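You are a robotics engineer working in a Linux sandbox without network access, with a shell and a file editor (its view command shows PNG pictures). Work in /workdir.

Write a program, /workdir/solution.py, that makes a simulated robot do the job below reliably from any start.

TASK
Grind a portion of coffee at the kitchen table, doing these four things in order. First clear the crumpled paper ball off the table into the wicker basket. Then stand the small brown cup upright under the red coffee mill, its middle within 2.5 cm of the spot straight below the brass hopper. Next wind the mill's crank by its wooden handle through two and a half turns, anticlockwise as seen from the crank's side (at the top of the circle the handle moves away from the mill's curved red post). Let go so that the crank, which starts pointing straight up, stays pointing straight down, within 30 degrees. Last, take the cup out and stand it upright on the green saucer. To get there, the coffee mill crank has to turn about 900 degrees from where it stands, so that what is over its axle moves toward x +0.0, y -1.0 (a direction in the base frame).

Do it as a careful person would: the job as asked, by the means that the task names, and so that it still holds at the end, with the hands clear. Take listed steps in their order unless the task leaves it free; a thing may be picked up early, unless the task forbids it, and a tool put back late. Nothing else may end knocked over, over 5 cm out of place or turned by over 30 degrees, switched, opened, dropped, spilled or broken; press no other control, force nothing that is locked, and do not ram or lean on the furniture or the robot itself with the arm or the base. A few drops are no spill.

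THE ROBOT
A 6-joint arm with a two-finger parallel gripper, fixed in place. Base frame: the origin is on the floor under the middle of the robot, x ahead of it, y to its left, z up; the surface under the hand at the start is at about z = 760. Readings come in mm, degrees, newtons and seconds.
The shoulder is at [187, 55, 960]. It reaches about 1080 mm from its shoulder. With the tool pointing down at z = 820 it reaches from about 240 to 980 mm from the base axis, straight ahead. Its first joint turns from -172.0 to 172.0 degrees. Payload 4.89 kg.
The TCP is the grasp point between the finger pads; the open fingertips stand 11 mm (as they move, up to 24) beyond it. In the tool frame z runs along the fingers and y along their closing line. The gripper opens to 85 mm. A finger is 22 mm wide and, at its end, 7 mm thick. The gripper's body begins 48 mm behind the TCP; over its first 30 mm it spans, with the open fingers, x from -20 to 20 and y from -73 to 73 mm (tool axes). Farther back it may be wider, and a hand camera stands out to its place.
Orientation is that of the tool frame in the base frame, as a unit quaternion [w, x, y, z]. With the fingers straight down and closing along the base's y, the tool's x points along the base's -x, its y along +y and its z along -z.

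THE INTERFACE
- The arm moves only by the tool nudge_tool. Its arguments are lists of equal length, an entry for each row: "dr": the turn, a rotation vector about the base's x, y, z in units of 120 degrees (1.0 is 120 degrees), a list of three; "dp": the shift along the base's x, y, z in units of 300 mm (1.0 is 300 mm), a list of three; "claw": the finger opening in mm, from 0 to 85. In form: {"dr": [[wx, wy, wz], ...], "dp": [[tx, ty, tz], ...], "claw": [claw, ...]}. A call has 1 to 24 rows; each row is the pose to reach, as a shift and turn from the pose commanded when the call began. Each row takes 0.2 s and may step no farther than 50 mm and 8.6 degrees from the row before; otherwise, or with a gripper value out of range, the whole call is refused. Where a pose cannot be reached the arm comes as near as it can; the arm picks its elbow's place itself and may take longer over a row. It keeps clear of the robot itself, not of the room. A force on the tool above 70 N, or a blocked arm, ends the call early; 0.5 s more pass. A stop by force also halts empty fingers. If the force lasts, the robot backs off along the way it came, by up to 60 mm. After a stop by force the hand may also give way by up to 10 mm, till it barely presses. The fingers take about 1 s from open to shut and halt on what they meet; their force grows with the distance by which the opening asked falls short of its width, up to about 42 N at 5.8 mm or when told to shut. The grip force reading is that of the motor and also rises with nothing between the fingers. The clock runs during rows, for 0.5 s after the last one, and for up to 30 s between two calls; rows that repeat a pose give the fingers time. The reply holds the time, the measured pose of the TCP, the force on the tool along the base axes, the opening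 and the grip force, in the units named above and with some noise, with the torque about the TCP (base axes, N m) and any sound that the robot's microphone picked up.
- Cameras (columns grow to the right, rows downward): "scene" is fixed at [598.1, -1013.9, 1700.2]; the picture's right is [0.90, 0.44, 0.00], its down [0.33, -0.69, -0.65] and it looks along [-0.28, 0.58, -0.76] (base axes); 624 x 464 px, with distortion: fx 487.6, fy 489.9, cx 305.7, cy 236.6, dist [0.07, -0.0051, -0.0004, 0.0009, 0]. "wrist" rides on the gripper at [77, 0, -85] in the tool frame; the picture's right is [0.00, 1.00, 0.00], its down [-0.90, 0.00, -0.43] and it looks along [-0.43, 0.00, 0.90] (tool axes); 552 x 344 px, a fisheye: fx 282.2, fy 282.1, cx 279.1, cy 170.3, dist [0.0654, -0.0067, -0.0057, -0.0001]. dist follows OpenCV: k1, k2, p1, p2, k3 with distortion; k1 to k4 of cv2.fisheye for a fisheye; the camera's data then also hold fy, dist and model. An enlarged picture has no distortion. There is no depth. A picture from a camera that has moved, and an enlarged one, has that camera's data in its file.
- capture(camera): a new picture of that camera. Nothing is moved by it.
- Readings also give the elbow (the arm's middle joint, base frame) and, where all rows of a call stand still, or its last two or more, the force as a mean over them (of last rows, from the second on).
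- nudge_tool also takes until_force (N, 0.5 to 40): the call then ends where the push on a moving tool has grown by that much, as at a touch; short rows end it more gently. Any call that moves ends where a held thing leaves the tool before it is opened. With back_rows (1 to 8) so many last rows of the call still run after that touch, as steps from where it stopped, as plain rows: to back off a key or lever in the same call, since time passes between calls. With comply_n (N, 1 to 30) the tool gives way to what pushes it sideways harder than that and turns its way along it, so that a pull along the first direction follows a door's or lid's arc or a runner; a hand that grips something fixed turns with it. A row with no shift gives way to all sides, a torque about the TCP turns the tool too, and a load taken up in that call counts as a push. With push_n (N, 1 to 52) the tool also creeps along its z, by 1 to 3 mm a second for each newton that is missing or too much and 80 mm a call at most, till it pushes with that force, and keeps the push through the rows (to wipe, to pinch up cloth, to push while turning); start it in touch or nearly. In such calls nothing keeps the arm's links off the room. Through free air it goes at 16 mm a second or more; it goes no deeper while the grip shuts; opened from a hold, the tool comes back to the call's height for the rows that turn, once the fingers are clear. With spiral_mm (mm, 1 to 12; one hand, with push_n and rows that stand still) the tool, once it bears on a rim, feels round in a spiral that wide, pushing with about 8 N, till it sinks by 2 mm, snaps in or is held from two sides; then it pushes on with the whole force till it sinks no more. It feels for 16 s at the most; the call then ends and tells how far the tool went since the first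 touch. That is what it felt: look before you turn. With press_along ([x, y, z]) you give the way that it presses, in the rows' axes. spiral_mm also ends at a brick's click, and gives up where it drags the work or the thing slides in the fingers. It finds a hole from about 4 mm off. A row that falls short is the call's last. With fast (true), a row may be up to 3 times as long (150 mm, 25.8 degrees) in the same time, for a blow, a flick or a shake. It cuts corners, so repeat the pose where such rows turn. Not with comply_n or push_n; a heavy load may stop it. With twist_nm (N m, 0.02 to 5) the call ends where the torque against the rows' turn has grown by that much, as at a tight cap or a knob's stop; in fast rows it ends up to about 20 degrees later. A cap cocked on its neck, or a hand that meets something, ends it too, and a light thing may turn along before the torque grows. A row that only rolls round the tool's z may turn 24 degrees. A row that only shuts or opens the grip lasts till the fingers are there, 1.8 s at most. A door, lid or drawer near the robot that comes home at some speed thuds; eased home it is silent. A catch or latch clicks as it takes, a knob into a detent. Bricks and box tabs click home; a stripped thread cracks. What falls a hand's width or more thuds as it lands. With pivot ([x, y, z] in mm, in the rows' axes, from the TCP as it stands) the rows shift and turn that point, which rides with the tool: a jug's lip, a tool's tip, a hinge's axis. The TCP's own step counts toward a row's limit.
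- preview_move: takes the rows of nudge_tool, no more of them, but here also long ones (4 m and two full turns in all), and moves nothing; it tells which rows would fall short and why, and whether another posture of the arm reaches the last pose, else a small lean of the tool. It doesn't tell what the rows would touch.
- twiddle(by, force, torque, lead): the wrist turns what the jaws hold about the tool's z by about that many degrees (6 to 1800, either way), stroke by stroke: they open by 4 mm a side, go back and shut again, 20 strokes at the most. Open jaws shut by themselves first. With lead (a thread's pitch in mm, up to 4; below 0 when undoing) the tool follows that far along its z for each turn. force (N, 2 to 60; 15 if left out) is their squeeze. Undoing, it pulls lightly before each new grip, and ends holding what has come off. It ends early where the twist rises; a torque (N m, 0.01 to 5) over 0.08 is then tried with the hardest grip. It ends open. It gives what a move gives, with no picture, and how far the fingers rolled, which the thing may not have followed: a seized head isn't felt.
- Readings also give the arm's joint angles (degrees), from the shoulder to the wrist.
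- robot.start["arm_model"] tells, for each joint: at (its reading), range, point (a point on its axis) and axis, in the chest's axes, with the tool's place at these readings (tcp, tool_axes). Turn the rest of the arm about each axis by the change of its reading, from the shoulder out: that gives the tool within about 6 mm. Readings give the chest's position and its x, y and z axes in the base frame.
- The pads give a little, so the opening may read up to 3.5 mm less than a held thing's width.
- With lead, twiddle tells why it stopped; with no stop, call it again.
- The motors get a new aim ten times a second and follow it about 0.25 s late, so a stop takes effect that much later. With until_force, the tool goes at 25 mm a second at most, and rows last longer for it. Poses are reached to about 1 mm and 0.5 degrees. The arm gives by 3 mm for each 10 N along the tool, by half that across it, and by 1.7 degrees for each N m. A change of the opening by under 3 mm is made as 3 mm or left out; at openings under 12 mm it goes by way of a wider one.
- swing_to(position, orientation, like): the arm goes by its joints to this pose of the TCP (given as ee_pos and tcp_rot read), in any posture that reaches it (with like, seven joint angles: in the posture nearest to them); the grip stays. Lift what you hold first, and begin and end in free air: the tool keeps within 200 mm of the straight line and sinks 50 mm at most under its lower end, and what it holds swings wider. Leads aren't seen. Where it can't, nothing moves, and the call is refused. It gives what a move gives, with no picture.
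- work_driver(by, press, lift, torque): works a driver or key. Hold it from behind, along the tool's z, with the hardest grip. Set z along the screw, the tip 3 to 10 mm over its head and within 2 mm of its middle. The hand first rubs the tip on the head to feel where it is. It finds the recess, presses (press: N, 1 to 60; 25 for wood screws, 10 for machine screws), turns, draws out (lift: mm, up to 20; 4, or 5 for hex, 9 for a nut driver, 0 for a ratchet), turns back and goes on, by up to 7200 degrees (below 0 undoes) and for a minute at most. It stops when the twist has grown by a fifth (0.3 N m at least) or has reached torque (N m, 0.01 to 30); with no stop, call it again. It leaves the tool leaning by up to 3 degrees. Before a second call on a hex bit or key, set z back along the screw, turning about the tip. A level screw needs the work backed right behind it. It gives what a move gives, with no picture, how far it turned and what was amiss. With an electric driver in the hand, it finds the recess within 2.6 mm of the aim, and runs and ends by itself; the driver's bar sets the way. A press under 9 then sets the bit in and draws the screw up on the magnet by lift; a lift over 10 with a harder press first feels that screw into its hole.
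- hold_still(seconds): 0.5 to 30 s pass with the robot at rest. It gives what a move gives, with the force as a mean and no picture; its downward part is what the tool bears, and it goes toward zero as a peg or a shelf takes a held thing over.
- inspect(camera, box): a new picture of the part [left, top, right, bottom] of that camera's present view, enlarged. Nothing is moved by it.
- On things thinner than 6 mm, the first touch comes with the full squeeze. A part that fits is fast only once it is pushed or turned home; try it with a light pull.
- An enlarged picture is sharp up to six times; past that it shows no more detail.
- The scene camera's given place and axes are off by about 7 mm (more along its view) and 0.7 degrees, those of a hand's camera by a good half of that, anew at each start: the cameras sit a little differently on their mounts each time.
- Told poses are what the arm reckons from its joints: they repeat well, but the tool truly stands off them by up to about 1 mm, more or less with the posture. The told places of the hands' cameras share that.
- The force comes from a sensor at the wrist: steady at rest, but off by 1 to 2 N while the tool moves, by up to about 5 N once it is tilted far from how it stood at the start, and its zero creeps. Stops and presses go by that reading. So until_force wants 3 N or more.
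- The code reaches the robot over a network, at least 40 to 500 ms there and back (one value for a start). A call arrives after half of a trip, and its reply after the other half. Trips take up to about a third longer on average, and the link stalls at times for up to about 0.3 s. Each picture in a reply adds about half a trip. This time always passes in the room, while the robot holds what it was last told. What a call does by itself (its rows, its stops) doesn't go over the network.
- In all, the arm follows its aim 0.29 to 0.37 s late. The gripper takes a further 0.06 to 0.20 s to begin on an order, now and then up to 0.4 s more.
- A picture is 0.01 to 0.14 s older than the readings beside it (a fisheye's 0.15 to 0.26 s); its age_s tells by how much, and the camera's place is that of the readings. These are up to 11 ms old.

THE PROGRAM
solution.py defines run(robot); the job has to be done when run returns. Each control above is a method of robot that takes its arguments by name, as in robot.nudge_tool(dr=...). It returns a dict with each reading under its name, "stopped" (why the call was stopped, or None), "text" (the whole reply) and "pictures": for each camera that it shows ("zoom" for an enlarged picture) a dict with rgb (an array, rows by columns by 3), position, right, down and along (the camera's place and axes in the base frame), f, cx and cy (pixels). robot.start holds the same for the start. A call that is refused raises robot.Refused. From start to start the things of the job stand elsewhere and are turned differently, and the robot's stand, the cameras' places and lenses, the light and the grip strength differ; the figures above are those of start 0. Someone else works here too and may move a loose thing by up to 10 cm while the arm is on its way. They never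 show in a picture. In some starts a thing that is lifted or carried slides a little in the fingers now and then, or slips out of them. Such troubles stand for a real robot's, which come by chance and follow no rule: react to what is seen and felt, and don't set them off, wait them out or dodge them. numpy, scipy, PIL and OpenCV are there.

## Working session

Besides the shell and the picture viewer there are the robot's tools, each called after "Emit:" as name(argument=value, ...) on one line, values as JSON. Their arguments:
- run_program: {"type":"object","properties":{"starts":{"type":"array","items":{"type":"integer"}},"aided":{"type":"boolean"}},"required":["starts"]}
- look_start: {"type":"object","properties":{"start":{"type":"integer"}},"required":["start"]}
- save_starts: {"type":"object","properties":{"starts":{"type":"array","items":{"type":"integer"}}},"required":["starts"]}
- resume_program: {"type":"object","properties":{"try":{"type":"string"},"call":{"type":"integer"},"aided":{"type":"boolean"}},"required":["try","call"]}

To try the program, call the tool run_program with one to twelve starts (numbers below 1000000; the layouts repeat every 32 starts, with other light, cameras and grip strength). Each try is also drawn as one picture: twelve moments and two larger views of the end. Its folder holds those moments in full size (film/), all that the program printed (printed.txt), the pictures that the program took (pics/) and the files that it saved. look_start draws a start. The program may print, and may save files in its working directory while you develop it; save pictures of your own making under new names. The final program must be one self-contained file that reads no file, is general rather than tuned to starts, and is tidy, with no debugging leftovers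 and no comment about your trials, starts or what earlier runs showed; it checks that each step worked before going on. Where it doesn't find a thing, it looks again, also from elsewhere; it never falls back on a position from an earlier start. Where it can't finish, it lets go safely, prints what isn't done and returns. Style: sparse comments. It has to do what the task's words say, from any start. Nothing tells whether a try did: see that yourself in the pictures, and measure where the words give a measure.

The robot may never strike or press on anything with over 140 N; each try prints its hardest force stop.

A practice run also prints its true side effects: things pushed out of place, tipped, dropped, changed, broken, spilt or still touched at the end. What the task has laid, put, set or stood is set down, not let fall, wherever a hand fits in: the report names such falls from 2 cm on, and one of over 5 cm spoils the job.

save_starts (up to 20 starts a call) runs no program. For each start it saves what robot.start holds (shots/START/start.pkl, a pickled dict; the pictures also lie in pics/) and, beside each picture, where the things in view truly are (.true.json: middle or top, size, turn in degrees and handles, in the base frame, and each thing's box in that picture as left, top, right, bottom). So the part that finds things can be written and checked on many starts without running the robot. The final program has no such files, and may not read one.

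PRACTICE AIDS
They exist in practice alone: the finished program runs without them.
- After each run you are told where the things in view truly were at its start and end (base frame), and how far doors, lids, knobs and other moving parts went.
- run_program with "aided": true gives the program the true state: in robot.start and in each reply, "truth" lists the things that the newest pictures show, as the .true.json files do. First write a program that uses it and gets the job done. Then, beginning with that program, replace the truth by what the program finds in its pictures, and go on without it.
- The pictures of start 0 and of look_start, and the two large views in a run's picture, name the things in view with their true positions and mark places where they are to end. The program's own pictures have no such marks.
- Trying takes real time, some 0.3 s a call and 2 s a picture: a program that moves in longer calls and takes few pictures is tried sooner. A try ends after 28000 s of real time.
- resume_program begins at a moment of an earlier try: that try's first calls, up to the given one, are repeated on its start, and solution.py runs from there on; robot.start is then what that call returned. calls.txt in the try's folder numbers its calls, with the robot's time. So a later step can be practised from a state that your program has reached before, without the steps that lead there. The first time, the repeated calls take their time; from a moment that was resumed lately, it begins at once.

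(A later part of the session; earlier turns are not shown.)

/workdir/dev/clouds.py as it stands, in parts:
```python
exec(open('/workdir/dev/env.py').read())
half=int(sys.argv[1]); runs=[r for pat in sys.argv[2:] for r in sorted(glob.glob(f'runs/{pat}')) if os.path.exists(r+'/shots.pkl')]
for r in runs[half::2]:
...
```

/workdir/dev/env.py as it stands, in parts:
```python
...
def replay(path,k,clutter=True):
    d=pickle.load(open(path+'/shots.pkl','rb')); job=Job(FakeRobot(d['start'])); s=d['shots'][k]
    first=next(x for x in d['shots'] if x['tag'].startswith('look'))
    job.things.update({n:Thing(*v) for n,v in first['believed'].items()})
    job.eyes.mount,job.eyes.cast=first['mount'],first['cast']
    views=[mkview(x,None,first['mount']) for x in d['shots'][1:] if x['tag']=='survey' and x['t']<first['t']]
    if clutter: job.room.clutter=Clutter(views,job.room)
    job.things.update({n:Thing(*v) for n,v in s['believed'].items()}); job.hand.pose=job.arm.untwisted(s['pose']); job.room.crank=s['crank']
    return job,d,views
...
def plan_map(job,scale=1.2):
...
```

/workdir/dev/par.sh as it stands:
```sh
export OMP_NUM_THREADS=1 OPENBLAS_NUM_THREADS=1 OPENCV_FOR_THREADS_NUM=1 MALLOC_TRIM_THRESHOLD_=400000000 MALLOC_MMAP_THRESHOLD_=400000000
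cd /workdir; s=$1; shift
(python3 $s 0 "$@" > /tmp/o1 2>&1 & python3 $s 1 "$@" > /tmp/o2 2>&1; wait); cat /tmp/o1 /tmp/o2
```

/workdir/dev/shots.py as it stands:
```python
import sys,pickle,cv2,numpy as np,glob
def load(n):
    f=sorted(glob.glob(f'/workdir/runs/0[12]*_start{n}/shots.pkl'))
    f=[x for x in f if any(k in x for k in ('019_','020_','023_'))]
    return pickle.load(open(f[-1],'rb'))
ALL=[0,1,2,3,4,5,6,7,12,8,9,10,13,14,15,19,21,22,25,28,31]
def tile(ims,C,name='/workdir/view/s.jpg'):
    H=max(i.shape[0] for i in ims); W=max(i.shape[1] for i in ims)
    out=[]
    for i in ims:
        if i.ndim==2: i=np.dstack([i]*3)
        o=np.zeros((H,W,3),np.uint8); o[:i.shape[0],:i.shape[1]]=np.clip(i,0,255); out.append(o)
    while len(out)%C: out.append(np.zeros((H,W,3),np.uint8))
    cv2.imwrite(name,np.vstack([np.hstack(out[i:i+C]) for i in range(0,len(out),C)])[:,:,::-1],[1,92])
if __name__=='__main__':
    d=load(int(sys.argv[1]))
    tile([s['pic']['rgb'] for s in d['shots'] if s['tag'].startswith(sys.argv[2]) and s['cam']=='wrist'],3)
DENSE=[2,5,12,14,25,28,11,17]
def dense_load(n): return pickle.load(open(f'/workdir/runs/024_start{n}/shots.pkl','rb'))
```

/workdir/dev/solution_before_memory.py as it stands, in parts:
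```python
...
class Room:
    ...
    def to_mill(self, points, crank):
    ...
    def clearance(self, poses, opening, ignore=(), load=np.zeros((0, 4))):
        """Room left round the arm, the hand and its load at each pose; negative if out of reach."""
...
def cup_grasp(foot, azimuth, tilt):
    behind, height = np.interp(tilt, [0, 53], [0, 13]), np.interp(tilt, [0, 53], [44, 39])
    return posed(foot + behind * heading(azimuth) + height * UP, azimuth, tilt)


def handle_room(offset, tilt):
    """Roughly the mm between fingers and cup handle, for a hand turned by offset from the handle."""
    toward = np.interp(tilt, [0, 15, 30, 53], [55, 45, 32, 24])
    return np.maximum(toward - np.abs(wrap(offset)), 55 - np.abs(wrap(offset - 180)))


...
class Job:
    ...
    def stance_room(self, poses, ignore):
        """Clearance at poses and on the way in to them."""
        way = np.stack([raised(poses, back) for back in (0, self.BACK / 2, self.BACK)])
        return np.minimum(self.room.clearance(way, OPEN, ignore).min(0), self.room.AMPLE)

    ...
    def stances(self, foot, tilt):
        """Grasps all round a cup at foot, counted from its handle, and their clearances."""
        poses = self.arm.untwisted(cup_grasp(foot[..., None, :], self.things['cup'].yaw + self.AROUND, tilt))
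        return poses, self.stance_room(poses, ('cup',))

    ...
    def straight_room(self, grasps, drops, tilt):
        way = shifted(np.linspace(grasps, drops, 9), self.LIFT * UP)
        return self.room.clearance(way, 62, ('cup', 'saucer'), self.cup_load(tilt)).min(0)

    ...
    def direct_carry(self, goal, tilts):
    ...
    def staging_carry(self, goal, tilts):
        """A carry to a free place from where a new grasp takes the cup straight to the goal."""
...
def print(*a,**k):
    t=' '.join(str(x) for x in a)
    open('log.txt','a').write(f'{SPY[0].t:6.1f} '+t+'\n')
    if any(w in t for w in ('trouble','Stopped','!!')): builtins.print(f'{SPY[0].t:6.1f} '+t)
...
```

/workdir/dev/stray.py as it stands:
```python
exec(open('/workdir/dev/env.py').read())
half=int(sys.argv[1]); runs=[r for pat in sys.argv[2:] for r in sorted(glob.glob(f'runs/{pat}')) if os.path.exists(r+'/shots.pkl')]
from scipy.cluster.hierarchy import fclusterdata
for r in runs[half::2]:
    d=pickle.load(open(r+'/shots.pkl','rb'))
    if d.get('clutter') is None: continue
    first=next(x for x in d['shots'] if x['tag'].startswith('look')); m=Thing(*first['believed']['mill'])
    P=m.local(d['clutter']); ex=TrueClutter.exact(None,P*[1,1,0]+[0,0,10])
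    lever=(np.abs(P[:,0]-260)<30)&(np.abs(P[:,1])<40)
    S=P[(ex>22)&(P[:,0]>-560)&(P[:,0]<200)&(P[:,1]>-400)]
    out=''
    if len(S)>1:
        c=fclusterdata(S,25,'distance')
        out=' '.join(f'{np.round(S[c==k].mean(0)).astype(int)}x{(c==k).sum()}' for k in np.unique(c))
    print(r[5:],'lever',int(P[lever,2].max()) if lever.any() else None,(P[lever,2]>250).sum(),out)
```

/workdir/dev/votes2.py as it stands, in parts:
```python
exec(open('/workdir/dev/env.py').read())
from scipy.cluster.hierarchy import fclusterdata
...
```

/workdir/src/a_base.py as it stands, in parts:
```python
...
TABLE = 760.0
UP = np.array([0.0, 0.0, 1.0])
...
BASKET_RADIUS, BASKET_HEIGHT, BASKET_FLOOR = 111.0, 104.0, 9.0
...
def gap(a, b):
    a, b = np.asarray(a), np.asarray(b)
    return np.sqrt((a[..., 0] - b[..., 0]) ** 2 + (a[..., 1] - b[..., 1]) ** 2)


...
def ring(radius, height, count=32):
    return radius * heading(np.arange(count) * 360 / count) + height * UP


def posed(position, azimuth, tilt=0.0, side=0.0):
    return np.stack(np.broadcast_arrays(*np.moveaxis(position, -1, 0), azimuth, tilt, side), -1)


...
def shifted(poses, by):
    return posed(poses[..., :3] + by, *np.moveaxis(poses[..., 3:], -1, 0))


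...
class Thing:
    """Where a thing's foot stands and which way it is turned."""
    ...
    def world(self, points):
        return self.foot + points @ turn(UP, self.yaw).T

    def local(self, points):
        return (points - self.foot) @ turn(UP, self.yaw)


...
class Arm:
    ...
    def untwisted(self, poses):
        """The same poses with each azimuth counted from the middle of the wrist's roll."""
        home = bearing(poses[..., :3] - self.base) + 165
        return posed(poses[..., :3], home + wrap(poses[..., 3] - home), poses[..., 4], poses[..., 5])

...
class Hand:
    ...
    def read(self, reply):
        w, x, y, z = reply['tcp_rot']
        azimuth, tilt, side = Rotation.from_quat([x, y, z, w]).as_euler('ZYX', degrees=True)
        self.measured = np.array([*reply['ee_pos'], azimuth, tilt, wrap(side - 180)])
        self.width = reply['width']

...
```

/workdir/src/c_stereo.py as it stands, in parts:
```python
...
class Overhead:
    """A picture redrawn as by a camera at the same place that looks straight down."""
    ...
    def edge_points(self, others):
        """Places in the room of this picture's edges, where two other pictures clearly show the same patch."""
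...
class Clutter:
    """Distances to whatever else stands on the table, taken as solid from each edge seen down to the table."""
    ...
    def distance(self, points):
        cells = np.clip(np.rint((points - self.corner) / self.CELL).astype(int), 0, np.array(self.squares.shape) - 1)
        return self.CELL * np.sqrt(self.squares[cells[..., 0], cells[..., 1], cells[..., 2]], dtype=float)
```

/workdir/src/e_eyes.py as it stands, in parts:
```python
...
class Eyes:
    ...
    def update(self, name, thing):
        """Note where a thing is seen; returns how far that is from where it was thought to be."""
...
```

Emit:
run_program(starts=[140,141,142,143,144,145,146,147,148,149,150,151])

```text
start 140: the program ran to its end; ended at 434 s after 244 calls; force stops 0; side effects: none; picture: runs/032_start140/film.png
truly, at the start (base frame, mm): paper ball middle [820.0, -408.0, 778.0], turned 141.0 degrees; wicker basket middle [399.0, -212.0, 812.0], turned -162.0 degrees; coffee cup middle [691.0, -73.0, 789.0], turned -161.0 degrees; spot under the coffee mill top [718.0, 18.0, 760.0], turned 45.0 degrees; coffee mill crank middle [774.0, 74.0, 963.0], turned to 0.0 degrees (shut 0.0, open 360.0); glass saucer middle [919.0, 0.0, 771.0], turned 45.0 degrees
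truly, at the end (base frame, mm): paper ball middle [443.0, -168.0, 789.0], turned 113.0 degrees; wicker basket middle [399.0, -212.0, 812.0], turned -162.0 degrees; coffee cup middle [916.0, -9.0, 796.0], turned -113.0 degrees; spot under the coffee mill top [718.0, 18.0, 760.0], turned 45.0 degrees; coffee mill crank middle [773.0, 75.0, 867.0], turned to 901.0 degrees (shut 0.0, open 360.0); glass saucer middle [919.0, 0.0, 771.0], turned 45.0 degrees
truly, parts that move: coffee mill crank turns from 0 (shut) to 360 (open) degrees: 0 at the start, 0 to 901 on the way, 901 at the end; nutcracker lever turns from 0 (shut) to 76 (open) degrees: 0 at the start, 0 to 0 on the way, 0 at the end; pastry press lever turns from 0 (shut) to 76 (open) degrees: 0 at the start, 0 to 0 on the way, 0 at the end

start 141: the program ran to its end; ended at 456 s after 232 calls; force stops 0; side effects: none; picture: runs/032_start141/film.png
truly, at the start (base frame, mm): paper ball middle [749.0, -25.0, 778.0], turned 107.0 degrees; wicker basket middle [543.0, -179.0, 812.0], turned -151.0 degrees; coffee cup middle [484.0, 105.0, 789.0], turned -37.0 degrees; spot under the coffee mill top [595.0, 220.0, 760.0], turned 90.0 degrees; coffee mill crank middle [595.0, 300.0, 963.0], turned to 0.0 degrees (shut 0.0, open 360.0); glass saucer middle [750.0, 350.0, 771.0], turned 90.0 degrees; nutcracker lever middle [560.0, 480.0, 950.0], turned to 0.0 degrees (shut 0.0, open 76.0)
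truly, at the end (base frame, mm): paper ball middle [528.0, -215.0, 784.0], turned 125.0 degrees; wicker basket middle [543.0, -179.0, 812.0], turned -151.0 degrees; coffee cup middle [756.0, 343.0, 796.0], turned -53.0 degrees; spot under the coffee mill top [595.0, 220.0, 760.0], turned 90.0 degrees; coffee mill crank middle [593.0, 300.0, 867.0], turned to 902.0 degrees (shut 0.0, open 360.0); glass saucer middle [750.0, 350.0, 771.0], turned 90.0 degrees; nutcracker lever middle [560.0, 480.0, 950.0], turned to 0.0 degrees (shut 0.0, open 76.0)
truly, parts that move: coffee mill crank turns from 0 (shut) to 360 (open) degrees: 0 at the start, -0.1 to 902 on the way, 902 at the end; nutcracker lever turns from 0 (shut) to 76 (open) degrees: 0 at the start, 0 to 0 on the way, 0 at the end; pastry press lever turns from 0 (shut) to 76 (open) degrees: 0 at the start, 0 to 0 on the way, 0 at the end

start 142: the program ran to its end; ended at 410 s after 220 calls; force stops 0; side effects: none; picture: runs/032_start142/film.png
truly, at the start (base frame, mm): paper ball middle [580.0, -339.0, 778.0], turned -30.0 degrees; wicker basket middle [296.0, -397.0, 812.0], turned -134.0 degrees; coffee cup middle [465.0, -304.0, 789.0], turned -66.0 degrees; spot under the coffee mill top [576.0, -195.0, 760.0], turned 45.0 degrees; coffee mill crank middle [633.0, -138.0, 963.0], turned to 0.0 degrees (shut 0.0, open 360.0); glass saucer middle [778.0, -212.0, 771.0], turned 45.0 degrees; nutcracker lever middle [735.0, 14.0, 950.0], turned to 0.0 degrees (shut 0.0, open 76.0); nutcracker middle [762.0, -13.0, 801.0], turned 45.0 degrees; mortar middle [672.0, -417.0, 804.0], turned 45.0 degrees; pestle middle [763.0, -362.0, 776.0], turned 45.0 degrees
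truly, at the end (base frame, mm): paper ball middle [304.0, -396.0, 784.0], turned -16.0 degrees; wicker basket middle [296.0, -397.0, 812.0], turned -134.0 degrees; coffee cup middle [777.0, -222.0, 796.0], turned -97.0 degrees; spot under the coffee mill top [576.0, -195.0, 760.0], turned 45.0 degrees; coffee mill crank middle [632.0, -137.0, 867.0], turned to 901.1 degrees (shut 0.0, open 360.0); glass saucer middle [778.0, -212.0, 771.0], turned 45.0 degrees; nutcracker lever middle [735.0, 14.0, 950.0], turned to 0.0 degrees (shut 0.0, open 76.0); nutcracker middle [762.0, -13.0, 801.0], turned 45.0 degrees; mortar middle [672.0, -417.0, 804.0], turned 45.0 degrees; pestle middle [763.0, -362.0, 776.0], turned 45.0 degrees
truly, parts that move: coffee mill crank turns from 0 (shut) to 360 (open) degrees: 0 at the start, 0 to 901.1 on the way, 901.1 at the end; nutcracker lever turns from 0 (shut) to 76 (open) degrees: 0 at the start, 0 to 0 on the way, 0 at the end; pastry press lever turns from 0 (shut) to 76 (open) degrees: 0 at the start, 0 to 0 on the way, 0 at the end

start 143: the program ran to its end; ended at 529 s after 233 calls; force stops 0; side effects: none; picture: runs/032_start143/film.png
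truly, at the start (base frame, mm): paper ball middle [535.0, -576.0, 778.0], turned -93.0 degrees; wicker basket middle [291.0, -501.0, 812.0], turned 45.0 degrees; coffee cup middle [435.0, -255.0, 789.0], turned 74.0 degrees; spot under the coffee mill top [541.0, -230.0, 760.0], turned 45.0 degrees; coffee mill crank middle [597.0, -174.0, 963.0], turned to 0.0 degrees (shut 0.0, open 360.0); glass saucer middle [742.0, -248.0, 771.0], turned 45.0 degrees; kitchen roll middle [120.0, -700.0, 880.0], turned 45.0 degrees
truly, at the end (base frame, mm): paper ball middle [253.0, -500.0, 784.0], turned -107.0 degrees; wicker basket middle [291.0, -501.0, 812.0], turned 45.0 degrees; coffee cup middle [749.0, -249.0, 796.0], turned 6.0 degrees; spot under the coffee mill top [541.0, -230.0, 760.0], turned 45.0 degrees; coffee mill crank middle [597.0, -173.0, 867.0], turned to 901.2 degrees (shut 0.0, open 360.0); glass saucer middle [742.0, -248.0, 771.0], turned 45.0 degrees; kitchen roll middle [120.0, -700.0, 880.0], turned 45.0 degrees
truly, parts that move: coffee mill crank turns from 0 (shut) to 360 (open) degrees: 0 at the start, 0 to 901.2 on the way, 901.2 at the end; nutcracker lever turns from 0 (shut) to 76 (open) degrees: 0 at the start, 0 to 0 on the way, 0 at the end; pastry press lever turns from 0 (shut) to 76 (open) degrees: 0 at the start, 0 to 0 on the way, 0 at the end

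start 144: the program ran to its end; ended at 389 s after 203 calls; force stops 0; side effects: none; picture: runs/032_start144/film.png
truly, at the start (base frame, mm): paper ball middle [735.0, 157.0, 778.0], turned -168.0 degrees; wicker basket middle [371.0, 34.0, 812.0], turned 10.0 degrees; coffee cup middle [365.0, 262.0, 789.0], turned -20.0 degrees; spot under the coffee mill top [445.0, 370.0, 760.0], turned 90.0 degrees; coffee mill crank middle [445.0, 450.0, 963.0], turned to 0.0 degrees (shut 0.0, open 360.0); glass saucer middle [600.0, 500.0, 771.0], turned 90.0 degrees; nutcracker lever middle [410.0, 630.0, 950.0], turned to 0.0 degrees (shut 0.0, open 76.0)
truly, at the end (base frame, mm): paper ball middle [392.0, -6.0, 784.0], turned 159.0 degrees; wicker basket middle [371.0, 34.0, 812.0], turned 10.0 degrees; coffee cup middle [604.0, 492.0, 796.0], turned -61.0 degrees; spot under the coffee mill top [445.0, 370.0, 760.0], turned 90.0 degrees; coffee mill crank middle [444.0, 450.0, 867.0], turned to 901.2 degrees (shut 0.0, open 360.0); glass saucer middle [600.0, 500.0, 771.0], turned 90.0 degrees; nutcracker lever middle [410.0, 630.0, 950.0], turned to 0.0 degrees (shut 0.0, open 76.0)
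truly, parts that move: coffee mill crank turns from 0 (shut) to 360 (open) degrees: 0 at the start, 0 to 901.2 on the way, 901.2 at the end; nutcracker lever turns from 0 (shut) to 76 (open) degrees: 0 at the start, 0 to 0 on the way, 0 at the end; pastry press lever turns from 0 (shut) to 76 (open) degrees: 0 at the start, 0 to 0 on the way, 0 at the end

start 145: the program ran to its end; ended at 580 s after 298 calls; force stops 0; side effects: none; picture: runs/032_start145/film.png
truly, at the start (base frame, mm): paper ball middle [939.0, 17.0, 778.0], turned -1.0 degrees; wicker basket middle [562.0, -195.0, 812.0], turned -84.0 degrees; coffee cup middle [689.0, 143.0, 789.0], turned -15.0 degrees; spot under the coffee mill top [645.0, 220.0, 760.0], turned 90.0 degrees; coffee mill crank middle [645.0, 300.0, 963.0], turned to 0.0 degrees (shut 0.0, open 360.0); glass saucer middle [800.0, 350.0, 771.0], turned 90.0 degrees; nutcracker lever middle [610.0, 480.0, 950.0], turned to 0.0 degrees (shut 0.0, open 76.0)
truly, at the end (base frame, mm): paper ball middle [561.0, -191.0, 784.0], turned 30.0 degrees; wicker basket middle [562.0, -195.0, 812.0], turned -84.0 degrees; coffee cup middle [805.0, 343.0, 796.0], turned -57.0 degrees; spot under the coffee mill top [645.0, 220.0, 760.0], turned 90.0 degrees; coffee mill crank middle [643.0, 300.0, 867.0], turned to 902.7 degrees (shut 0.0, open 360.0); glass saucer middle [800.0, 350.0, 771.0], turned 90.0 degrees; nutcracker lever middle [610.0, 480.0, 950.0], turned to 0.0 degrees (shut 0.0, open 76.0)
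truly, parts that move: coffee mill crank turns from 0 (shut) to 360 (open) degrees: 0 at the start, 0 to 902.7 on the way, 902.7 at the end; nutcracker lever turns from 0 (shut) to 76 (open) degrees: 0 at the start, 0 to 0 on the way, 0 at the end; pastry press lever turns from 0 (shut) to 76 (open) degrees: 0 at the start, 0 to 0 on the way, 0 at the end
 392.4 trouble: no way to carry the cup

start 146: the program ran to its end; ended at 541 s after 296 calls; force stops 0; side effects: none; picture: runs/032_start146/film.png
truly, at the start (base frame, mm): paper ball middle [152.0, -835.0, 778.0], turned -44.0 degrees; wicker basket middle [-12.0, -497.0, 812.0], turned -71.0 degrees; coffee cup middle [212.0, -508.0, 789.0], turned 99.0 degrees; spot under the coffee mill top [370.0, -545.0, 760.0], turned 0.0 degrees; coffee mill crank middle [450.0, -545.0, 963.0], turned to 0.0 degrees (shut 0.0, open 360.0); glass saucer middle [500.0, -700.0, 771.0], turned 0.0 degrees
truly, at the end (base frame, mm): paper ball middle [-7.0, -497.0, 784.0], turned -119.0 degrees; wicker basket middle [-12.0, -497.0, 812.0], turned -71.0 degrees; coffee cup middle [501.0, -691.0, 796.0], turned 76.0 degrees; spot under the coffee mill top [370.0, -545.0, 760.0], turned 0.0 degrees; coffee mill crank middle [450.0, -543.0, 867.0], turned to 902.3 degrees (shut 0.0, open 360.0); glass saucer middle [500.0, -700.0, 771.0], turned 0.0 degrees
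truly, parts that move: coffee mill crank turns from 0 (shut) to 360 (open) degrees: 0 at the start, -0.1 to 902.3 on the way, 902.3 at the end; nutcracker lever turns from 0 (shut) to 76 (open) degrees: 0 at the start, 0 to 0 on the way, 0 at the end; pastry press lever turns from 0 (shut) to 76 (open) degrees: 0 at the start, 0 to 0 on the way, 0 at the end
 106.7 trouble: there is no room for the hand

start 147: the program ran to its end; ended at 454 s after 254 calls; force stops 0; side effects: none; picture: runs/032_start147/film.png
truly, at the start (base frame, mm): paper ball middle [730.0, 323.0, 778.0], turned -2.0 degrees; wicker basket middle [416.0, 189.0, 812.0], turned 89.0 degrees; coffee cup middle [534.0, 487.0, 789.0], turned -116.0 degrees; spot under the coffee mill top [445.0, 570.0, 760.0], turned 90.0 degrees; coffee mill crank middle [445.0, 650.0, 963.0], turned to 0.0 degrees (shut 0.0, open 360.0); glass saucer middle [600.0, 700.0, 771.0], turned 90.0 degrees; kitchen roll middle [480.0, -60.0, 880.0], turned 90.0 degrees; glass plate middle [675.0, 142.0, 770.0], turned 90.0 degrees
truly, at the end (base frame, mm): paper ball middle [420.0, 152.0, 784.0], turned -15.0 degrees; wicker basket middle [416.0, 189.0, 812.0], turned 89.0 degrees; coffee cup middle [607.0, 695.0, 796.0], turned -43.0 degrees; spot under the coffee mill top [445.0, 570.0, 760.0], turned 90.0 degrees; coffee mill crank middle [443.0, 650.0, 867.0], turned to 901.3 degrees (shut 0.0, open 360.0); glass saucer middle [600.0, 700.0, 771.0], turned 90.0 degrees; kitchen roll middle [480.0, -60.0, 880.0], turned 90.0 degrees; glass plate middle [675.0, 142.0, 770.0], turned 90.0 degrees
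truly, parts that move: coffee mill crank turns from 0 (shut) to 360 (open) degrees: 0 at the start, 0 to 901.3 on the way, 901.3 at the end; nutcracker lever turns from 0 (shut) to 76 (open) degrees: 0 at the start, 0 to 0 on the way, 0 at the end; pastry press lever turns from 0 (shut) to 76 (open) degrees: 0 at the start, 0 to 0 on the way, 0 at the end

start 148: the program ran to its end; ended at 435 s after 225 calls; force stops 0; side effects: none; picture: runs/032_start148/film.png
truly, at the start (base frame, mm): paper ball middle [598.0, -656.0, 778.0], turned -36.0 degrees; wicker basket middle [232.0, -465.0, 812.0], turned 102.0 degrees; coffee cup middle [454.0, -314.0, 789.0], turned -128.0 degrees; spot under the coffee mill top [541.0, -230.0, 760.0], turned 45.0 degrees; coffee mill crank middle [597.0, -174.0, 963.0], turned to 0.0 degrees (shut 0.0, open 360.0); glass saucer middle [742.0, -248.0, 771.0], turned 45.0 degrees
truly, at the end (base frame, mm): paper ball middle [261.0, -458.0, 784.0], turned -24.0 degrees; wicker basket middle [232.0, -465.0, 812.0], turned 102.0 degrees; coffee cup middle [739.0, -255.0, 796.0], turned -115.0 degrees; spot under the coffee mill top [541.0, -230.0, 760.0], turned 45.0 degrees; coffee mill crank middle [596.0, -172.0, 867.0], turned to 901.5 degrees (shut 0.0, open 360.0); glass saucer middle [742.0, -248.0, 771.0], turned 45.0 degrees
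truly, parts that move: coffee mill crank turns from 0 (shut) to 360 (open) degrees: 0 at the start, 0 to 901.5 on the way, 901.5 at the end; nutcracker lever turns from 0 (shut) to 76 (open) degrees: 0 at the start, 0 to 0 on the way, 0 at the end; pastry press lever turns from 0 (shut) to 76 (open) degrees: 0 at the start, 0 to 0 on the way, 0 at the end

start 149: the program ran to its end; ended at 473 s after 222 calls; force stops 0; side effects: none; picture: runs/032_start149/film.png
truly, at the start (base frame, mm): paper ball middle [641.0, -611.0, 778.0], turned -44.0 degrees; wicker basket middle [213.0, -428.0, 812.0], turned 35.0 degrees; coffee cup middle [354.0, -262.0, 789.0], turned -42.0 degrees; spot under the coffee mill top [576.0, -195.0, 760.0], turned 45.0 degrees; coffee mill crank middle [633.0, -138.0, 963.0], turned to 0.0 degrees (shut 0.0, open 360.0); glass saucer middle [778.0, -212.0, 771.0], turned 45.0 degrees; nutcracker lever middle [735.0, 14.0, 950.0], turned to 0.0 degrees (shut 0.0, open 76.0); pastry press lever middle [888.0, 200.0, 943.0], turned to 0.0 degrees (shut 0.0, open 76.0); nutcracker middle [762.0, -13.0, 801.0], turned 45.0 degrees
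truly, at the end (base frame, mm): paper ball middle [242.0, -424.0, 784.0], turned -15.0 degrees; wicker basket middle [213.0, -428.0, 812.0], turned 35.0 degrees; coffee cup middle [775.0, -222.0, 796.0], turned -108.0 degrees; spot under the coffee mill top [576.0, -195.0, 760.0], turned 45.0 degrees; coffee mill crank middle [632.0, -137.0, 867.0], turned to 901.1 degrees (shut 0.0, open 360.0); glass saucer middle [778.0, -212.0, 771.0], turned 45.0 degrees; nutcracker lever middle [735.0, 14.0, 950.0], turned to 0.0 degrees (shut 0.0, open 76.0); pastry press lever middle [888.0, 200.0, 943.0], turned to 0.0 degrees (shut 0.0, open 76.0); nutcracker middle [762.0, -13.0, 801.0], turned 45.0 degrees
truly, parts that move: coffee mill crank turns from 0 (shut) to 360 (open) degrees: 0 at the start, -0.1 to 901.1 on the way, 901.1 at the end; nutcracker lever turns from 0 (shut) to 76 (open) degrees: 0 at the start, 0 to 0 on the way, 0 at the end; pastry press lever turns from 0 (shut) to 76 (open) degrees: 0 at the start, 0 to 0 on the way, 0 at the end; flip turns from 0 (shut) to 125 (open) degrees: -0 at the start, -0 to -0 on the way, -0 at the end

start 150: the program ran to its end; ended at 425 s after 212 calls; force stops 0; side effects: none; picture: runs/032_start150/film.png
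truly, at the start (base frame, mm): paper ball middle [624.0, 247.0, 778.0], turned -9.0 degrees; wicker basket middle [363.0, 149.0, 812.0], turned 91.0 degrees; coffee cup middle [499.0, 322.0, 789.0], turned 161.0 degrees; spot under the coffee mill top [445.0, 470.0, 760.0], turned 90.0 degrees; coffee mill crank middle [445.0, 550.0, 963.0], turned to 0.0 degrees (shut 0.0, open 360.0); glass saucer middle [600.0, 600.0, 771.0], turned 90.0 degrees; kitchen roll middle [480.0, -160.0, 880.0], turned 90.0 degrees
truly, at the end (base frame, mm): paper ball middle [322.0, 107.0, 783.0], turned -50.0 degrees; wicker basket middle [363.0, 149.0, 812.0], turned 91.0 degrees; coffee cup middle [592.0, 606.0, 796.0], turned 143.0 degrees; spot under the coffee mill top [445.0, 470.0, 760.0], turned 90.0 degrees; coffee mill crank middle [444.0, 550.0, 867.0], turned to 900.6 degrees (shut 0.0, open 360.0); glass saucer middle [600.0, 600.0, 771.0], turned 90.0 degrees; kitchen roll middle [480.0, -160.0, 880.0], turned 90.0 degrees
truly, parts that move: coffee mill crank turns from 0 (shut) to 360 (open) degrees: 0 at the start, -0.1 to 900.6 on the way, 900.6 at the end; nutcracker lever turns from 0 (shut) to 76 (open) degrees: 0 at the start, 0 to 0 on the way, 0 at the end; pastry press lever turns from 0 (shut) to 76 (open) degrees: 0 at the start, 0 to 0 on the way, 0 at the end

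start 151: the program ran to its end; ended at 390 s after 213 calls; force stops 0; side effects: none; picture: runs/032_start151/film.png
truly, at the start (base frame, mm): paper ball middle [576.0, 596.0, 778.0], turned -49.0 degrees; wicker basket middle [472.0, 274.0, 812.0], turned -143.0 degrees; coffee cup middle [388.0, 537.0, 789.0], turned -26.0 degrees; spot under the coffee mill top [265.0, 576.0, 760.0], turned 135.0 degrees; coffee mill crank middle [209.0, 633.0, 963.0], turned to 0.0 degrees (shut 0.0, open 360.0); glass saucer middle [283.0, 778.0, 771.0], turned 135.0 degrees; kitchen roll middle [735.0, 156.0, 880.0], turned 135.0 degrees
truly, at the end (base frame, mm): paper ball middle [460.0, 269.0, 784.0], turned -35.0 degrees; wicker basket middle [471.0, 274.0, 812.0], turned -143.0 degrees; coffee cup middle [291.0, 779.0, 796.0], turned 10.0 degrees; spot under the coffee mill top [265.0, 576.0, 760.0], turned 135.0 degrees; coffee mill crank middle [207.0, 631.0, 867.0], turned to 902.0 degrees (shut 0.0, open 360.0); glass saucer middle [283.0, 778.0, 771.0], turned 135.0 degrees; kitchen roll middle [735.0, 156.0, 880.0], turned 135.0 degrees
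truly, parts that move: coffee mill crank turns from 0 (shut) to 360 (open) degrees: 0 at the start, -0.1 to 902 on the way, 902 at the end; nutcracker lever turns from 0 (shut) to 76 (open) degrees: 0 at the start, 0 to 0 on the way, 0 at the end; pastry press lever turns from 0 (shut) to 76 (open) degrees: 0 at the start, 0 to 0 on the way, 0 at the end
```

```bash
cd /workdir; sort -k2 -n /tmp/mem.log | tail -2; for s in 145 146; do echo == $s; grep -v '   match\|   fit\|cup yaw' runs/032_start$s/log.txt; done
```

```text
05:44:21 2241 1743 6.96 2.73 3.44 14/185 21607
05:44:36 2247 1737 7.78 3.12 3.56 11/186 21614
== 145
  73.3 survey mill at [0. 0. 0.]
  73.3 survey saucer at [ 130. -155.    0.]
  73.3 survey basket at [-414.   84.    0.]
  73.3 survey cup at [-75. -35.   0.]
  73.3 survey ball at [-205. -290.    0.]
  73.3 survey cpu 18.5 shots 19
  94.5 look basket True at [-414.   84.    0.] shot 19
 100.1 look ball True at [-205. -292.    0.] shot 20
 103.4 confirm ball at [-208. -292.    0.] shot 21
 109.8   take ball az 174 tilt 12.0 delta -96 width 40.8
 120.8 still basket True at [-414.   84.    0.] shot 22 
 130.2   set down dz 5.0 az 174 width 38.0
 139.6 look basket True at [-414.   84.    0.] shot 23
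 143.4 look ball True at [-417.   84.    9.] shot 24
 148.7 look cup True at [-75. -35.   0.] shot 25
 156.3 confirm cup at [-75. -35.   0.] shot 26
 161.4   take cup az 231 tilt 25.0 delta -18 width 63.6
 167.8   set down dz 0.5 az 207 width 63.6
 175.2 look cup True at [-79. -20.   0.] shot 27
 180.3 confirm cup at [-79. -20.   0.] shot 28
 185.6   take cup az 225 tilt 53.0 delta 0 width 58.8
 192.1   set down dz 0.6 az 225 width 58.8
 198.5 look cup True at [-2. -1.  0.] shot 29
 375.4       crank 186.0 lead 0.27 believed 900.0 true None
 381.0       crank 186.0 lead 0.32 believed 900.0 true None
 385.4 look saucer True at [ 130. -155.    0.] shot 32
 392.4 look cup True at [-3. -0.  0.] shot 33
 392.4 trouble: no way to carry the cup
 475.2 survey mill at [0. 0. 0.]
 475.2 survey saucer at [ 130. -155.    0.]
 475.2 survey basket at [-414.   84.    0.]
 475.2 survey cup at [-1.  0.  0.]
 475.2 survey ball at [-415.   85.    9.]
 475.2 survey cpu 13.7 shots 52
 491.4 look saucer True at [ 130. -155.    0.] shot 52
 497.0 look cup True at [1. 0. 0.] shot 53
 513.1 confirm cup at [1. 0. 0.] shot 54
 518.3   take cup az 219 tilt 53.0 delta -6 width 59.6
 525.9   set down dz -1.8 az 201 width 56.8
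 534.8 look saucer True at [ 130. -155.    0.] shot 55
 539.8 look cup True at [-98. -40.   0.] shot 56
 545.4 confirm cup at [-98. -41.   0.] shot 57
 550.7   take cup az 225 tilt 12.0 delta 18 width 65.2
 561.9 still saucer True at [ 130. -155.    0.] shot 58 
 565.0   set down dz -0.3 az 225 width 64.8
 571.4 look saucer True at [ 130. -155.    0.] shot 59
 574.6 look cup True at [ 130. -155.    8.] shot 60
 574.6 All four steps are done.
 579.6 t 579.6 calls 299
== 146
  66.5 survey mill at [0. 0. 0.]
  66.5 survey saucer at [ 130. -155.    0.]
  66.5 survey basket at [-382.   52.    0.]
  66.5 survey cup at [-156.   27.    0.]
  66.5 survey ball at [-220. -290.    0.]
  66.5 survey cpu 17.5 shots 19
  88.8 look basket True at [-386.   48.    0.] shot 19
  93.5 look ball True at [-220. -290.    0.] shot 20
  97.0 confirm ball at [-220. -290.    0.] shot 21
 103.6   take ball az 342 tilt 0.0 delta -18 width 36.8
 106.7 trouble: there is no room for the hand
 183.1 survey mill at [0. 0. 0.]
 183.1 survey saucer at [ 131. -156.    0.]
 183.1 survey basket at [-382.   52.    0.]
 183.1 survey cup at [-156.   27.    0.]
 183.1 survey ball at [-220. -290.    0.]
 183.1 survey cpu 13.0 shots 40
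 203.3 look basket True at [-382.   48.    0.] shot 40
 208.1 look ball True at [-220. -293.    0.] shot 41
 211.6 confirm ball at [-220. -293.    0.] shot 42
 217.9   take ball az 72 tilt 0.0 delta 72 width 40.8
 227.9 still basket True at [-382.   48.    0.] shot 43 
 236.9   set down dz 1.1 az 360 width 40.8
 245.9 look basket True at [-386.   48.    0.] shot 44
 250.7 look ball True at [-379.   47.    9.] shot 45
 259.5 look cup True at [-156.   28.    0.] shot 47
 265.6 confirm cup at [-156.   28.    0.] shot 48
 270.7   take cup az 245 tilt 53.0 delta 144 width 58.8
 277.6   set down dz 0.2 az 221 width 58.8
 283.5 look cup True at [-2. -1.  0.] shot 49
 452.2       crank 186.0 lead 0.32 believed 900.0 true None
 457.1       crank 185.0 lead 0.28 believed 900.0 true None
 461.2 look saucer True at [ 130. -156.    0.] shot 52
 467.1 look cup True at [-2. -1.  0.] shot 53
 478.1 confirm cup at [-1. -0.  0.] shot 54
 483.0   take cup az 221 tilt 53.0 delta 144 width 58.8
 489.4   set down dz 0.1 az 221 width 58.8
 497.5 look saucer True at [ 130. -155.    0.] shot 55
 502.4 look cup True at [-120.  -20.    0.] shot 56
 508.9 confirm cup at [-120.  -20.    0.] shot 57
 513.6   take cup az 257 tilt 12.0 delta -180 width 63.6
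 524.5 still saucer True at [ 130. -155.    0.] shot 58 
 527.3   set down dz -1.2 az 257 width 63.6
 533.4 look saucer True at [ 130. -155.    0.] shot 59
 536.2 look cup True at [ 129. -156.    8.] shot 60
 536.2 All four steps are done.
 540.7 t 540.7 calls 297
```

```bash
cd /workdir && for s in 140 150 151 144; do echo == $s; grep  'ball\|basket' runs/032_start$s/log.txt | grep -v 'match\|fit'; grep -m1 'set down' runs/032_start$s/log.txt; done; sh dev/par.sh dev/stray.py '032*'
```

```text
== 140
  60.7 survey basket at [-393.   64.    0.]
  60.7 survey ball at [-230. -373.    0.]
  83.1 look basket True at [-390.   66.    0.] shot 19
  88.1 look ball True at [-225. -375.    0.] shot 20
  90.6 confirm ball at [-227. -377.    0.] shot 21
  96.0   take ball az 21 tilt 0.0 delta 66 width 43.2
 106.7 still basket True at [-390.   66.    0.] shot 22 
 122.4 look basket True at [-390.   66.    0.] shot 23
 131.7 look ball True at [-330.   60.    9.] shot 25
 114.1   set down dz 0.7 az 15 width 42.8
== 150
  73.1 survey basket at [-319.   83.    0.]
  73.1 survey ball at [-225. -175.    0.]
  97.3 look basket True at [-323.   83.    0.] shot 19
 101.6 look ball True at [-225. -180.    0.] shot 20
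 105.4 confirm ball at [-225. -178.    0.] shot 21
 112.3   take ball az 204 tilt 0.0 delta -66 width 43.1
 120.5 still basket True at [-323.   83.    0.] shot 22 
 138.1 look basket True at [-323.   83.    0.] shot 23
 146.1 look ball True at [-360.  120.    9.] shot 25
 128.5   set down dz -0.1 az 198 width 43.1
== 151
  62.6 survey basket at [-364.   69.    0.]
  62.6 survey ball at [-206. -235.    0.]
  82.3 look basket True at [-362.   72.    0.] shot 19
  86.8 look ball True at [-207. -237.    0.] shot 20
  90.1 confirm ball at [-206. -235.    0.] shot 21
  96.3   take ball az 207 tilt 12.0 delta -18 width 38.4
 105.5 still basket True at [-362.   72.    0.] shot 22 
 123.1 look basket True at [-362.   72.    0.] shot 23
 126.4 look ball True at [-355.   76.    9.] shot 24
 114.2   set down dz 1.6 az 225 width 38.4
== 144
  66.2 survey basket at [-334.   76.    0.]
  66.2 survey ball at [-215. -295.    0.]
  87.4 look basket True at [-338.   76.    0.] shot 19
  92.2 look ball True at [-213. -295.    0.] shot 20
  96.9 confirm ball at [-213. -295.    0.] shot 21
 102.3   take ball az 252 tilt 12.0 delta -18 width 34.0
 112.2 still basket True at [-338.   76.    0.] shot 22 
 130.0 look basket True at [-338.   76.    0.] shot 23
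 134.0 look ball True at [-373.   54.    9.] shot 24
 121.0   set down dz 2.6 az 222 width 33.7
032_start140 lever 281 14 [-121  270   51]x17 [-119  312   51]x27
032_start142 lever 384 35 [ 99 408  19]x7
032_start144 lever 381 49 [196 417 108]x8 [-225 -252   20]x7
032_start146 lever 382 66 
032_start148 lever 384 38 [ -86 -126   20]x11 [102 434  26]x22 [ 99 380  27]x19
032_start150 lever 382 79 [100 383  33]x53
032_start141 lever 384 47 [176 408 111]x20 [149 426 204]x26 [ 99 408  24]x9 [102 392 126]x162
032_start143 lever 382 38 [101 392  34]x74 [-214   44   19]x2 [-85  52 336]x8
032_start145 lever 385 36 [73 53 17]x4 [ -44 -116   17]x2
032_start147 lever 383 20 [101 384  29]x32
032_start149 lever 385 58 [100 420  32]x11 [171 -67  27]x4 [ -81 -124   18]x1
032_start151 lever 282 26 [-551  -38   23]x13 [  19 -144   19]x17
```

```bash
cd /workdir && cat > /tmp/r145.py <<'EOF'
exec(open('/workdir/dev/env.py').read())
job,d,views=replay('runs/032_start145',33)
s=d['shots'][34]; print(s['tag'],s['believed']['cup'])
job.things.update({n:Thing(*v) for n,v in s['believed'].items()})
m=job.things['mill']; cup=job.things['cup']; print(m.local(cup.foot),(cup.yaw-m.yaw)%360, job.room.crank)
for tilt in (25,53):
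    g,r=job.stances(cup.foot,tilt); hr=handle_room(job.AROUND,tilt)
    for i in np.argsort(-r)[:7]: print(tilt,round((g[i,3]-m.yaw)%360),round(r[i],1),round(hr[i],1))
goal=job.things['saucer'].foot+8*UP
print(job.direct_carry(goal,job.STEEP)); print(job.staging_carry(goal,job.STEEP))
pickle.dump((job.room.clutter,),open('/tmp/c145.pkl','wb'))
tile([plan_map(job,0.8)],1)
EOF
cat > /tmp/r146.py <<'EOF'
exec(open('/workdir/dev/env.py').read())
job,d,views=replay('runs/032_start146',21)
m=job.things['mill']; print(job.things['basket'].foot)
opening=52.8
shifts = np.vstack([ring(0, 0, 1), ring(12, 0, 6), ring(28, 0, 8)])[:, None, None]
for tl in (0,9,18,27,36):
  for side in (-15,0,15):
    azimuths, tilts = np.meshgrid(job.AROUND[::2], (tl,))
    foot = job.things['basket'].foot + (BASKET_FLOOR + 26) * UP
    drops = job.arm.untwisted(posed(foot + shifts, azimuths, tilts,side)).reshape(-1, 6)
    way = np.stack([shifted(drops, height * UP) for height in np.linspace(0, job.ABOVE, 4)])
    c=job.room.clearance(way, opening, ('ball',)); room=c.min(0); i=np.argmax(room)
    print(tl,side,round(room[i],1),c[:,i],drops[i]-np.append(foot,[0,0,0]),(room>2).sum())
pickle.dump((job.room.clutter,),open('/tmp/c146.pkl','wb'))
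EOF
export OMP_NUM_THREADS=1 OPENBLAS_NUM_THREADS=1; python3 /tmp/r145.py > /tmp/o1 2>&1 & python3 /tmp/r146.py > /tmp/o2 2>&1; wait; cat /tmp/o1 /tmp/o2
```

```text
survey (array([644.86, 216.42, 760.  ]), 315.27183192127904)
[-2.66 -0.17  0.  ] 225.247430000627 900.0
25 303 -14.9 -41.7
25 297 -14.9 -35.7
25 315 -14.9 -35.0
25 321 -14.9 -29.0
25 327 -14.9 -23.0
25 33 -14.9 43.0
25 183 -14.9 -5.7
53 195 20.1 -6.0
53 201 20.0 0.0
53 207 19.9 6.0
53 213 19.7 12.0
53 219 19.6 18.0
53 189 19.1 -12.0
53 225 17.6 24.0
(-1000.0, None, None)
(np.float64(-1.5325475420804402), array([653.09, 206.36, 799.  , 309.27,  53.  ,   0.  ]), array([704.06, 226.12, 799.  , 267.27,  53.  ,   0.  ]))
[ -15.62 -497.47  760.  ]
0 -15 -7.2 [-7.24 10.52 28.62 50.  ] [ -0. -28.   0. -84.   0. -15.] 0
0 0 -50.0 [-50. -50. -50. -50.] [0. 0. 0. 0. 0. 0.] 0
0 15 -7.2 [-7.24 10.52 28.62 50.  ] [ -0. -28.   0.  96.   0.  15.] 0
9 -15 4.2 [ 4.23 12.53 20.68 50.  ] [ -0. -28.   0. -48.   9. -15.] 1
9 0 0.6 [ 0.64  9.68 30.6  50.  ] [ 28.   0.   0. -12.   9.   0.] 0
9 15 4.2 [ 4.23 12.09 20.22 50.  ] [19.8 19.8  0.   0.   9.  15. ] 1
18 -15 -3.2 [-3.2   9.17 21.14 50.  ] [ -0. -28.   0. -48.  18. -15.] 0
18 0 -2.6 [-2.64 19.86 43.92 50.  ] [12.  0.  0.  0. 18.  0.] 0
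18 15 -3.0 [-3.    9.95 22.27 50.  ] [ 28.   0.   0. -36.  18.  15.] 0
27 -15 -6.0 [-6.    4.23 18.82 50.  ] [-19.8 -19.8   0.  -72.   27.  -15. ] 0
27 0 -4.0 [-3.99 16.78 41.26 50.  ] [12.  0.  0.  0. 27.  0.] 0
27 15 -6.0 [-6.    4.25 18.56 50.  ] [ 0. 28.  0. 24. 27. 15.] 0
36 -15 -8.9 [-8.85  5.75 30.52 50.  ] [ -6.   -10.39   0.   -48.    36.   -15.  ] 0
36 0 -10.6 [-10.63 -10.58  22.7   50.  ] [-19.8  19.8   0.  -60.   36.    0. ] 0
36 15 -8.9 [-8.85  5.75 30.52 50.  ] [ 12.   0.   0. -72.  36.  15.] 0
```

```bash
cd /workdir && cat > /tmp/r145.py <<'EOF'
exec(open('/workdir/dev/env.py').read())
job,d,views=replay('runs/032_start145',33,False); job.room.clutter,=pickle.load(open('/tmp/c145.pkl','rb'))
s=d['shots'][34]
job.things.update({n:Thing(*v) for n,v in s['believed'].items()})
self=job; goal=job.things['saucer'].foot+8*UP; tilts=job.STEEP
cup, mill = self.things['cup'], self.things['mill']
places = mill.world(np.mgrid[-200:101:20, -140:81:20, 0:1].reshape(3, -1).T.astype(float))
free=self.room.distance(places + 15 * UP, ('cup',)) > 60
ready = np.full((len(places), len(self.AROUND)), -1e3)
for tilt in tilts:
    drops, drop_room = self.stances(goal, tilt); print(tilt,drop_room.max(),[round((a-mill.yaw)%360) for a in drops[drop_room > min(drop_room.max(), self.ENOUGH) - 3][:,3]])
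    for j in np.flatnonzero(drop_room > min(drop_room.max(), self.ENOUGH) - 3)[::1 if tilt > 45 else 2]:
        grasps = cup_grasp(places, drops[j, 3], tilt)
        room = np.minimum(self.stance_room(grasps, ('cup',)), self.straight_room(grasps, drops[j], tilt) + 3)
        fit = handle_room(self.AROUND[j] - self.AROUND, tilt) - 6
        ready = np.maximum(ready, np.minimum(np.minimum(room, drop_room[j])[:, None], fit))
print(np.where(free,ready.max(1),-99).reshape(16,12).T[::-1].astype(int))
P=mill.local(job.room.clutter.points); print(P[(np.abs(P[:,0])<150)&(P[:,1]>-140)&(P[:,1]<100)].round()[:30])
EOF
python3 /tmp/r145.py
```

```text
0 3.2267010103070675 [225, 231, 237, 243, 249, 255, 261, 267, 273, 297, 303, 309, 315, 321, 327, 333, 339, 345, 351, 357, 3, 9, 15, 21, 27, 33, 39, 45, 51, 57, 63, 69, 75, 81, 87, 93, 99, 105, 111, 117, 123, 129, 135, 141, 147, 153, 159, 165, 171, 177, 183, 189, 195, 201, 207, 213, 219]
12 16.14676447448859 [231, 237, 243, 249, 255, 261, 267, 273, 297, 303, 309, 315, 321, 327]
25 13.414921093967603 [225, 231, 237]
[[-16 -17 -17 -16 -16 -16 -99 -99 -99 -99 -99 -99 -99 -99 -99  -1]
 [-13 -13 -16 -16 -19 -19 -99 -99 -99 -99 -99 -99 -99 -99 -99  -3]
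 [-14 -13 -15 -16 -17 -17 -99 -99 -99 -99 -99 -99 -99 -99 -99  -4]
 [-12 -12 -17 -17 -17 -17 -17 -99 -99 -99 -99 -99 -99 -99 -11  -6]
 [-11 -11 -13 -16 -17 -17 -17 -17 -17 -19 -25 -27 -16 -10  -9  -9]
 [-11 -11 -13 -12 -13 -14 -17 -18 -19 -16 -22 -18 -13  -8  -5 -99]
 [ -8 -10 -10 -12 -12 -11 -14 -16 -17 -19 -19 -13  -4 -99 -99 -99]
 [ -7  -5  -6 -10 -11 -11 -11 -14 -14 -20 -13  -1 -99 -99 -99 -99]
 [ -5  -3  -4  -7  -8  -9  -9 -10 -14 -14  -9 -99 -99 -99 -99 -99]
 [ -3  -4  -5  -7 -99 -99 -99  -8 -11 -11 -16 -99 -99 -99 -99 -99]
 [-12  -9 -99 -99 -99 -99 -99 -99 -99 -99 -99 -99 -99 -99 -99 -99]
 [ -9 -99 -99 -99 -99 -99 -99 -99 -99 -99 -99 -99 -99 -99 -99 -99]]
[]
```

View /workdir/view/s.jpg

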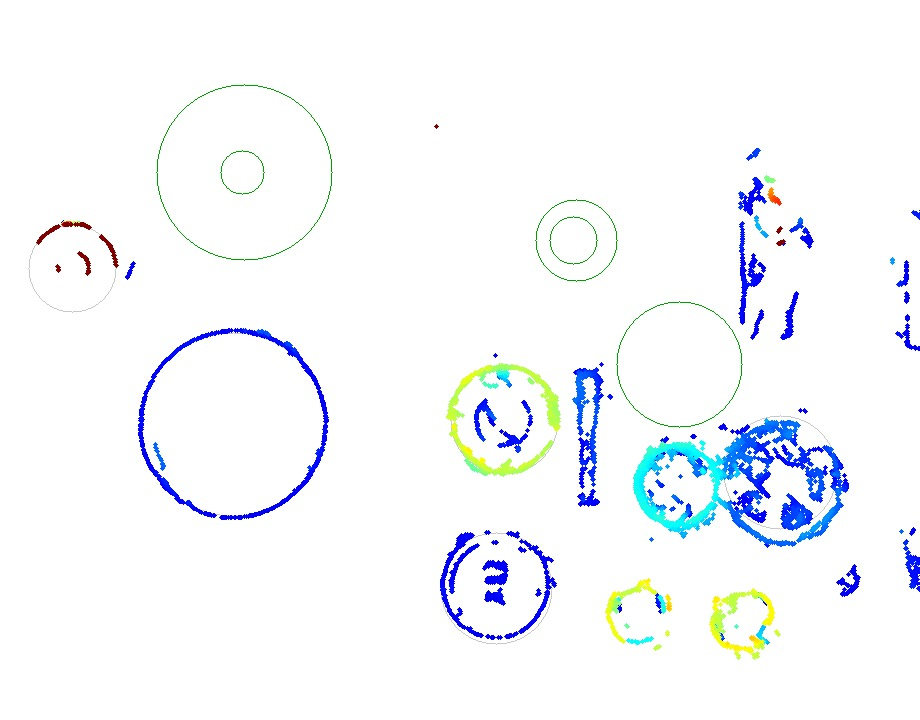

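```bash
cd /workdir && cat > dev/votes3.py <<'EOF'
exec(open('/workdir/dev/env.py').read())
from scipy.cluster.hierarchy import fclusterdata
SQ=Clutter.SQUASH
half=int(sys.argv[1]); runs=[r for pat in sys.argv[2:] for r in sorted(glob.glob(f'runs/{pat}')) if os.path.exists(r+'/shots.pkl')]
for r in runs[half::2]:
    d=pickle.load(open(r+'/shots.pkl','rb'))
    ks=[i for i,x in enumerate(d['shots']) if x['tag'].startswith('look')]
    job,d,views=replay(r,ks[0],False); room=job.room; m=job.things['mill']
    pics=[Overhead(v) for v in views]
    B=[p.edge_points(sorted(pics,key=lambda o:gap(o.position,p.position))[1:6]) for p in pics]
    clouds=[c*SQ for c in B]; P=np.vstack(clouds)
    votes=sum(cKDTree(c).query(P,distance_upper_bound=7)[0]<7 for c in clouds); P=P/SQ
    other=(P[:,2]>TABLE+12)&(room.to_mill(P,True)>35)&(gap(P,room.arm.base)>280)&(votes>=3)
    for name,(radius,top) in Clutter.OWN.items(): other&=(gap(P,room.things[name].foot)>radius)|(P[:,2]>TABLE+top)
    W=P[other]
    sc=np.array([cv2.remap(p.scale,np.rint((W-p.position)[:,:2]*p.FOCAL/(p.position[2]-W[:,2:])+p.HALF).astype(np.int16)[None],None,cv2.INTER_NEAREST)[0] for p in pics])
    norm=np.where(sc>0,1/np.maximum(sc,1e-9)-4.5,np.nan)
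    pickle.dump(dict(P=m.local(W),votes=votes[other],norm=norm,cams=m.local(np.array([p.position for p in pics]))),open('/tmp/cl/v_'+r[5:]+'.pk','wb'))
EOF
time sh dev/par.sh dev/votes3.py '032*' '025*' '026*' '030*' '031*'
```

```text
Traceback (most recent call last):
  File "/workdir/dev/votes3.py", line 8, in <module>
    job,d,views=replay(r,ks[0],False); room=job.room; m=job.things['mill']
                         ~~^^^
IndexError: list index out of range
real	1m42.229s
user	2m40.487s
sys	0m1.978s
```

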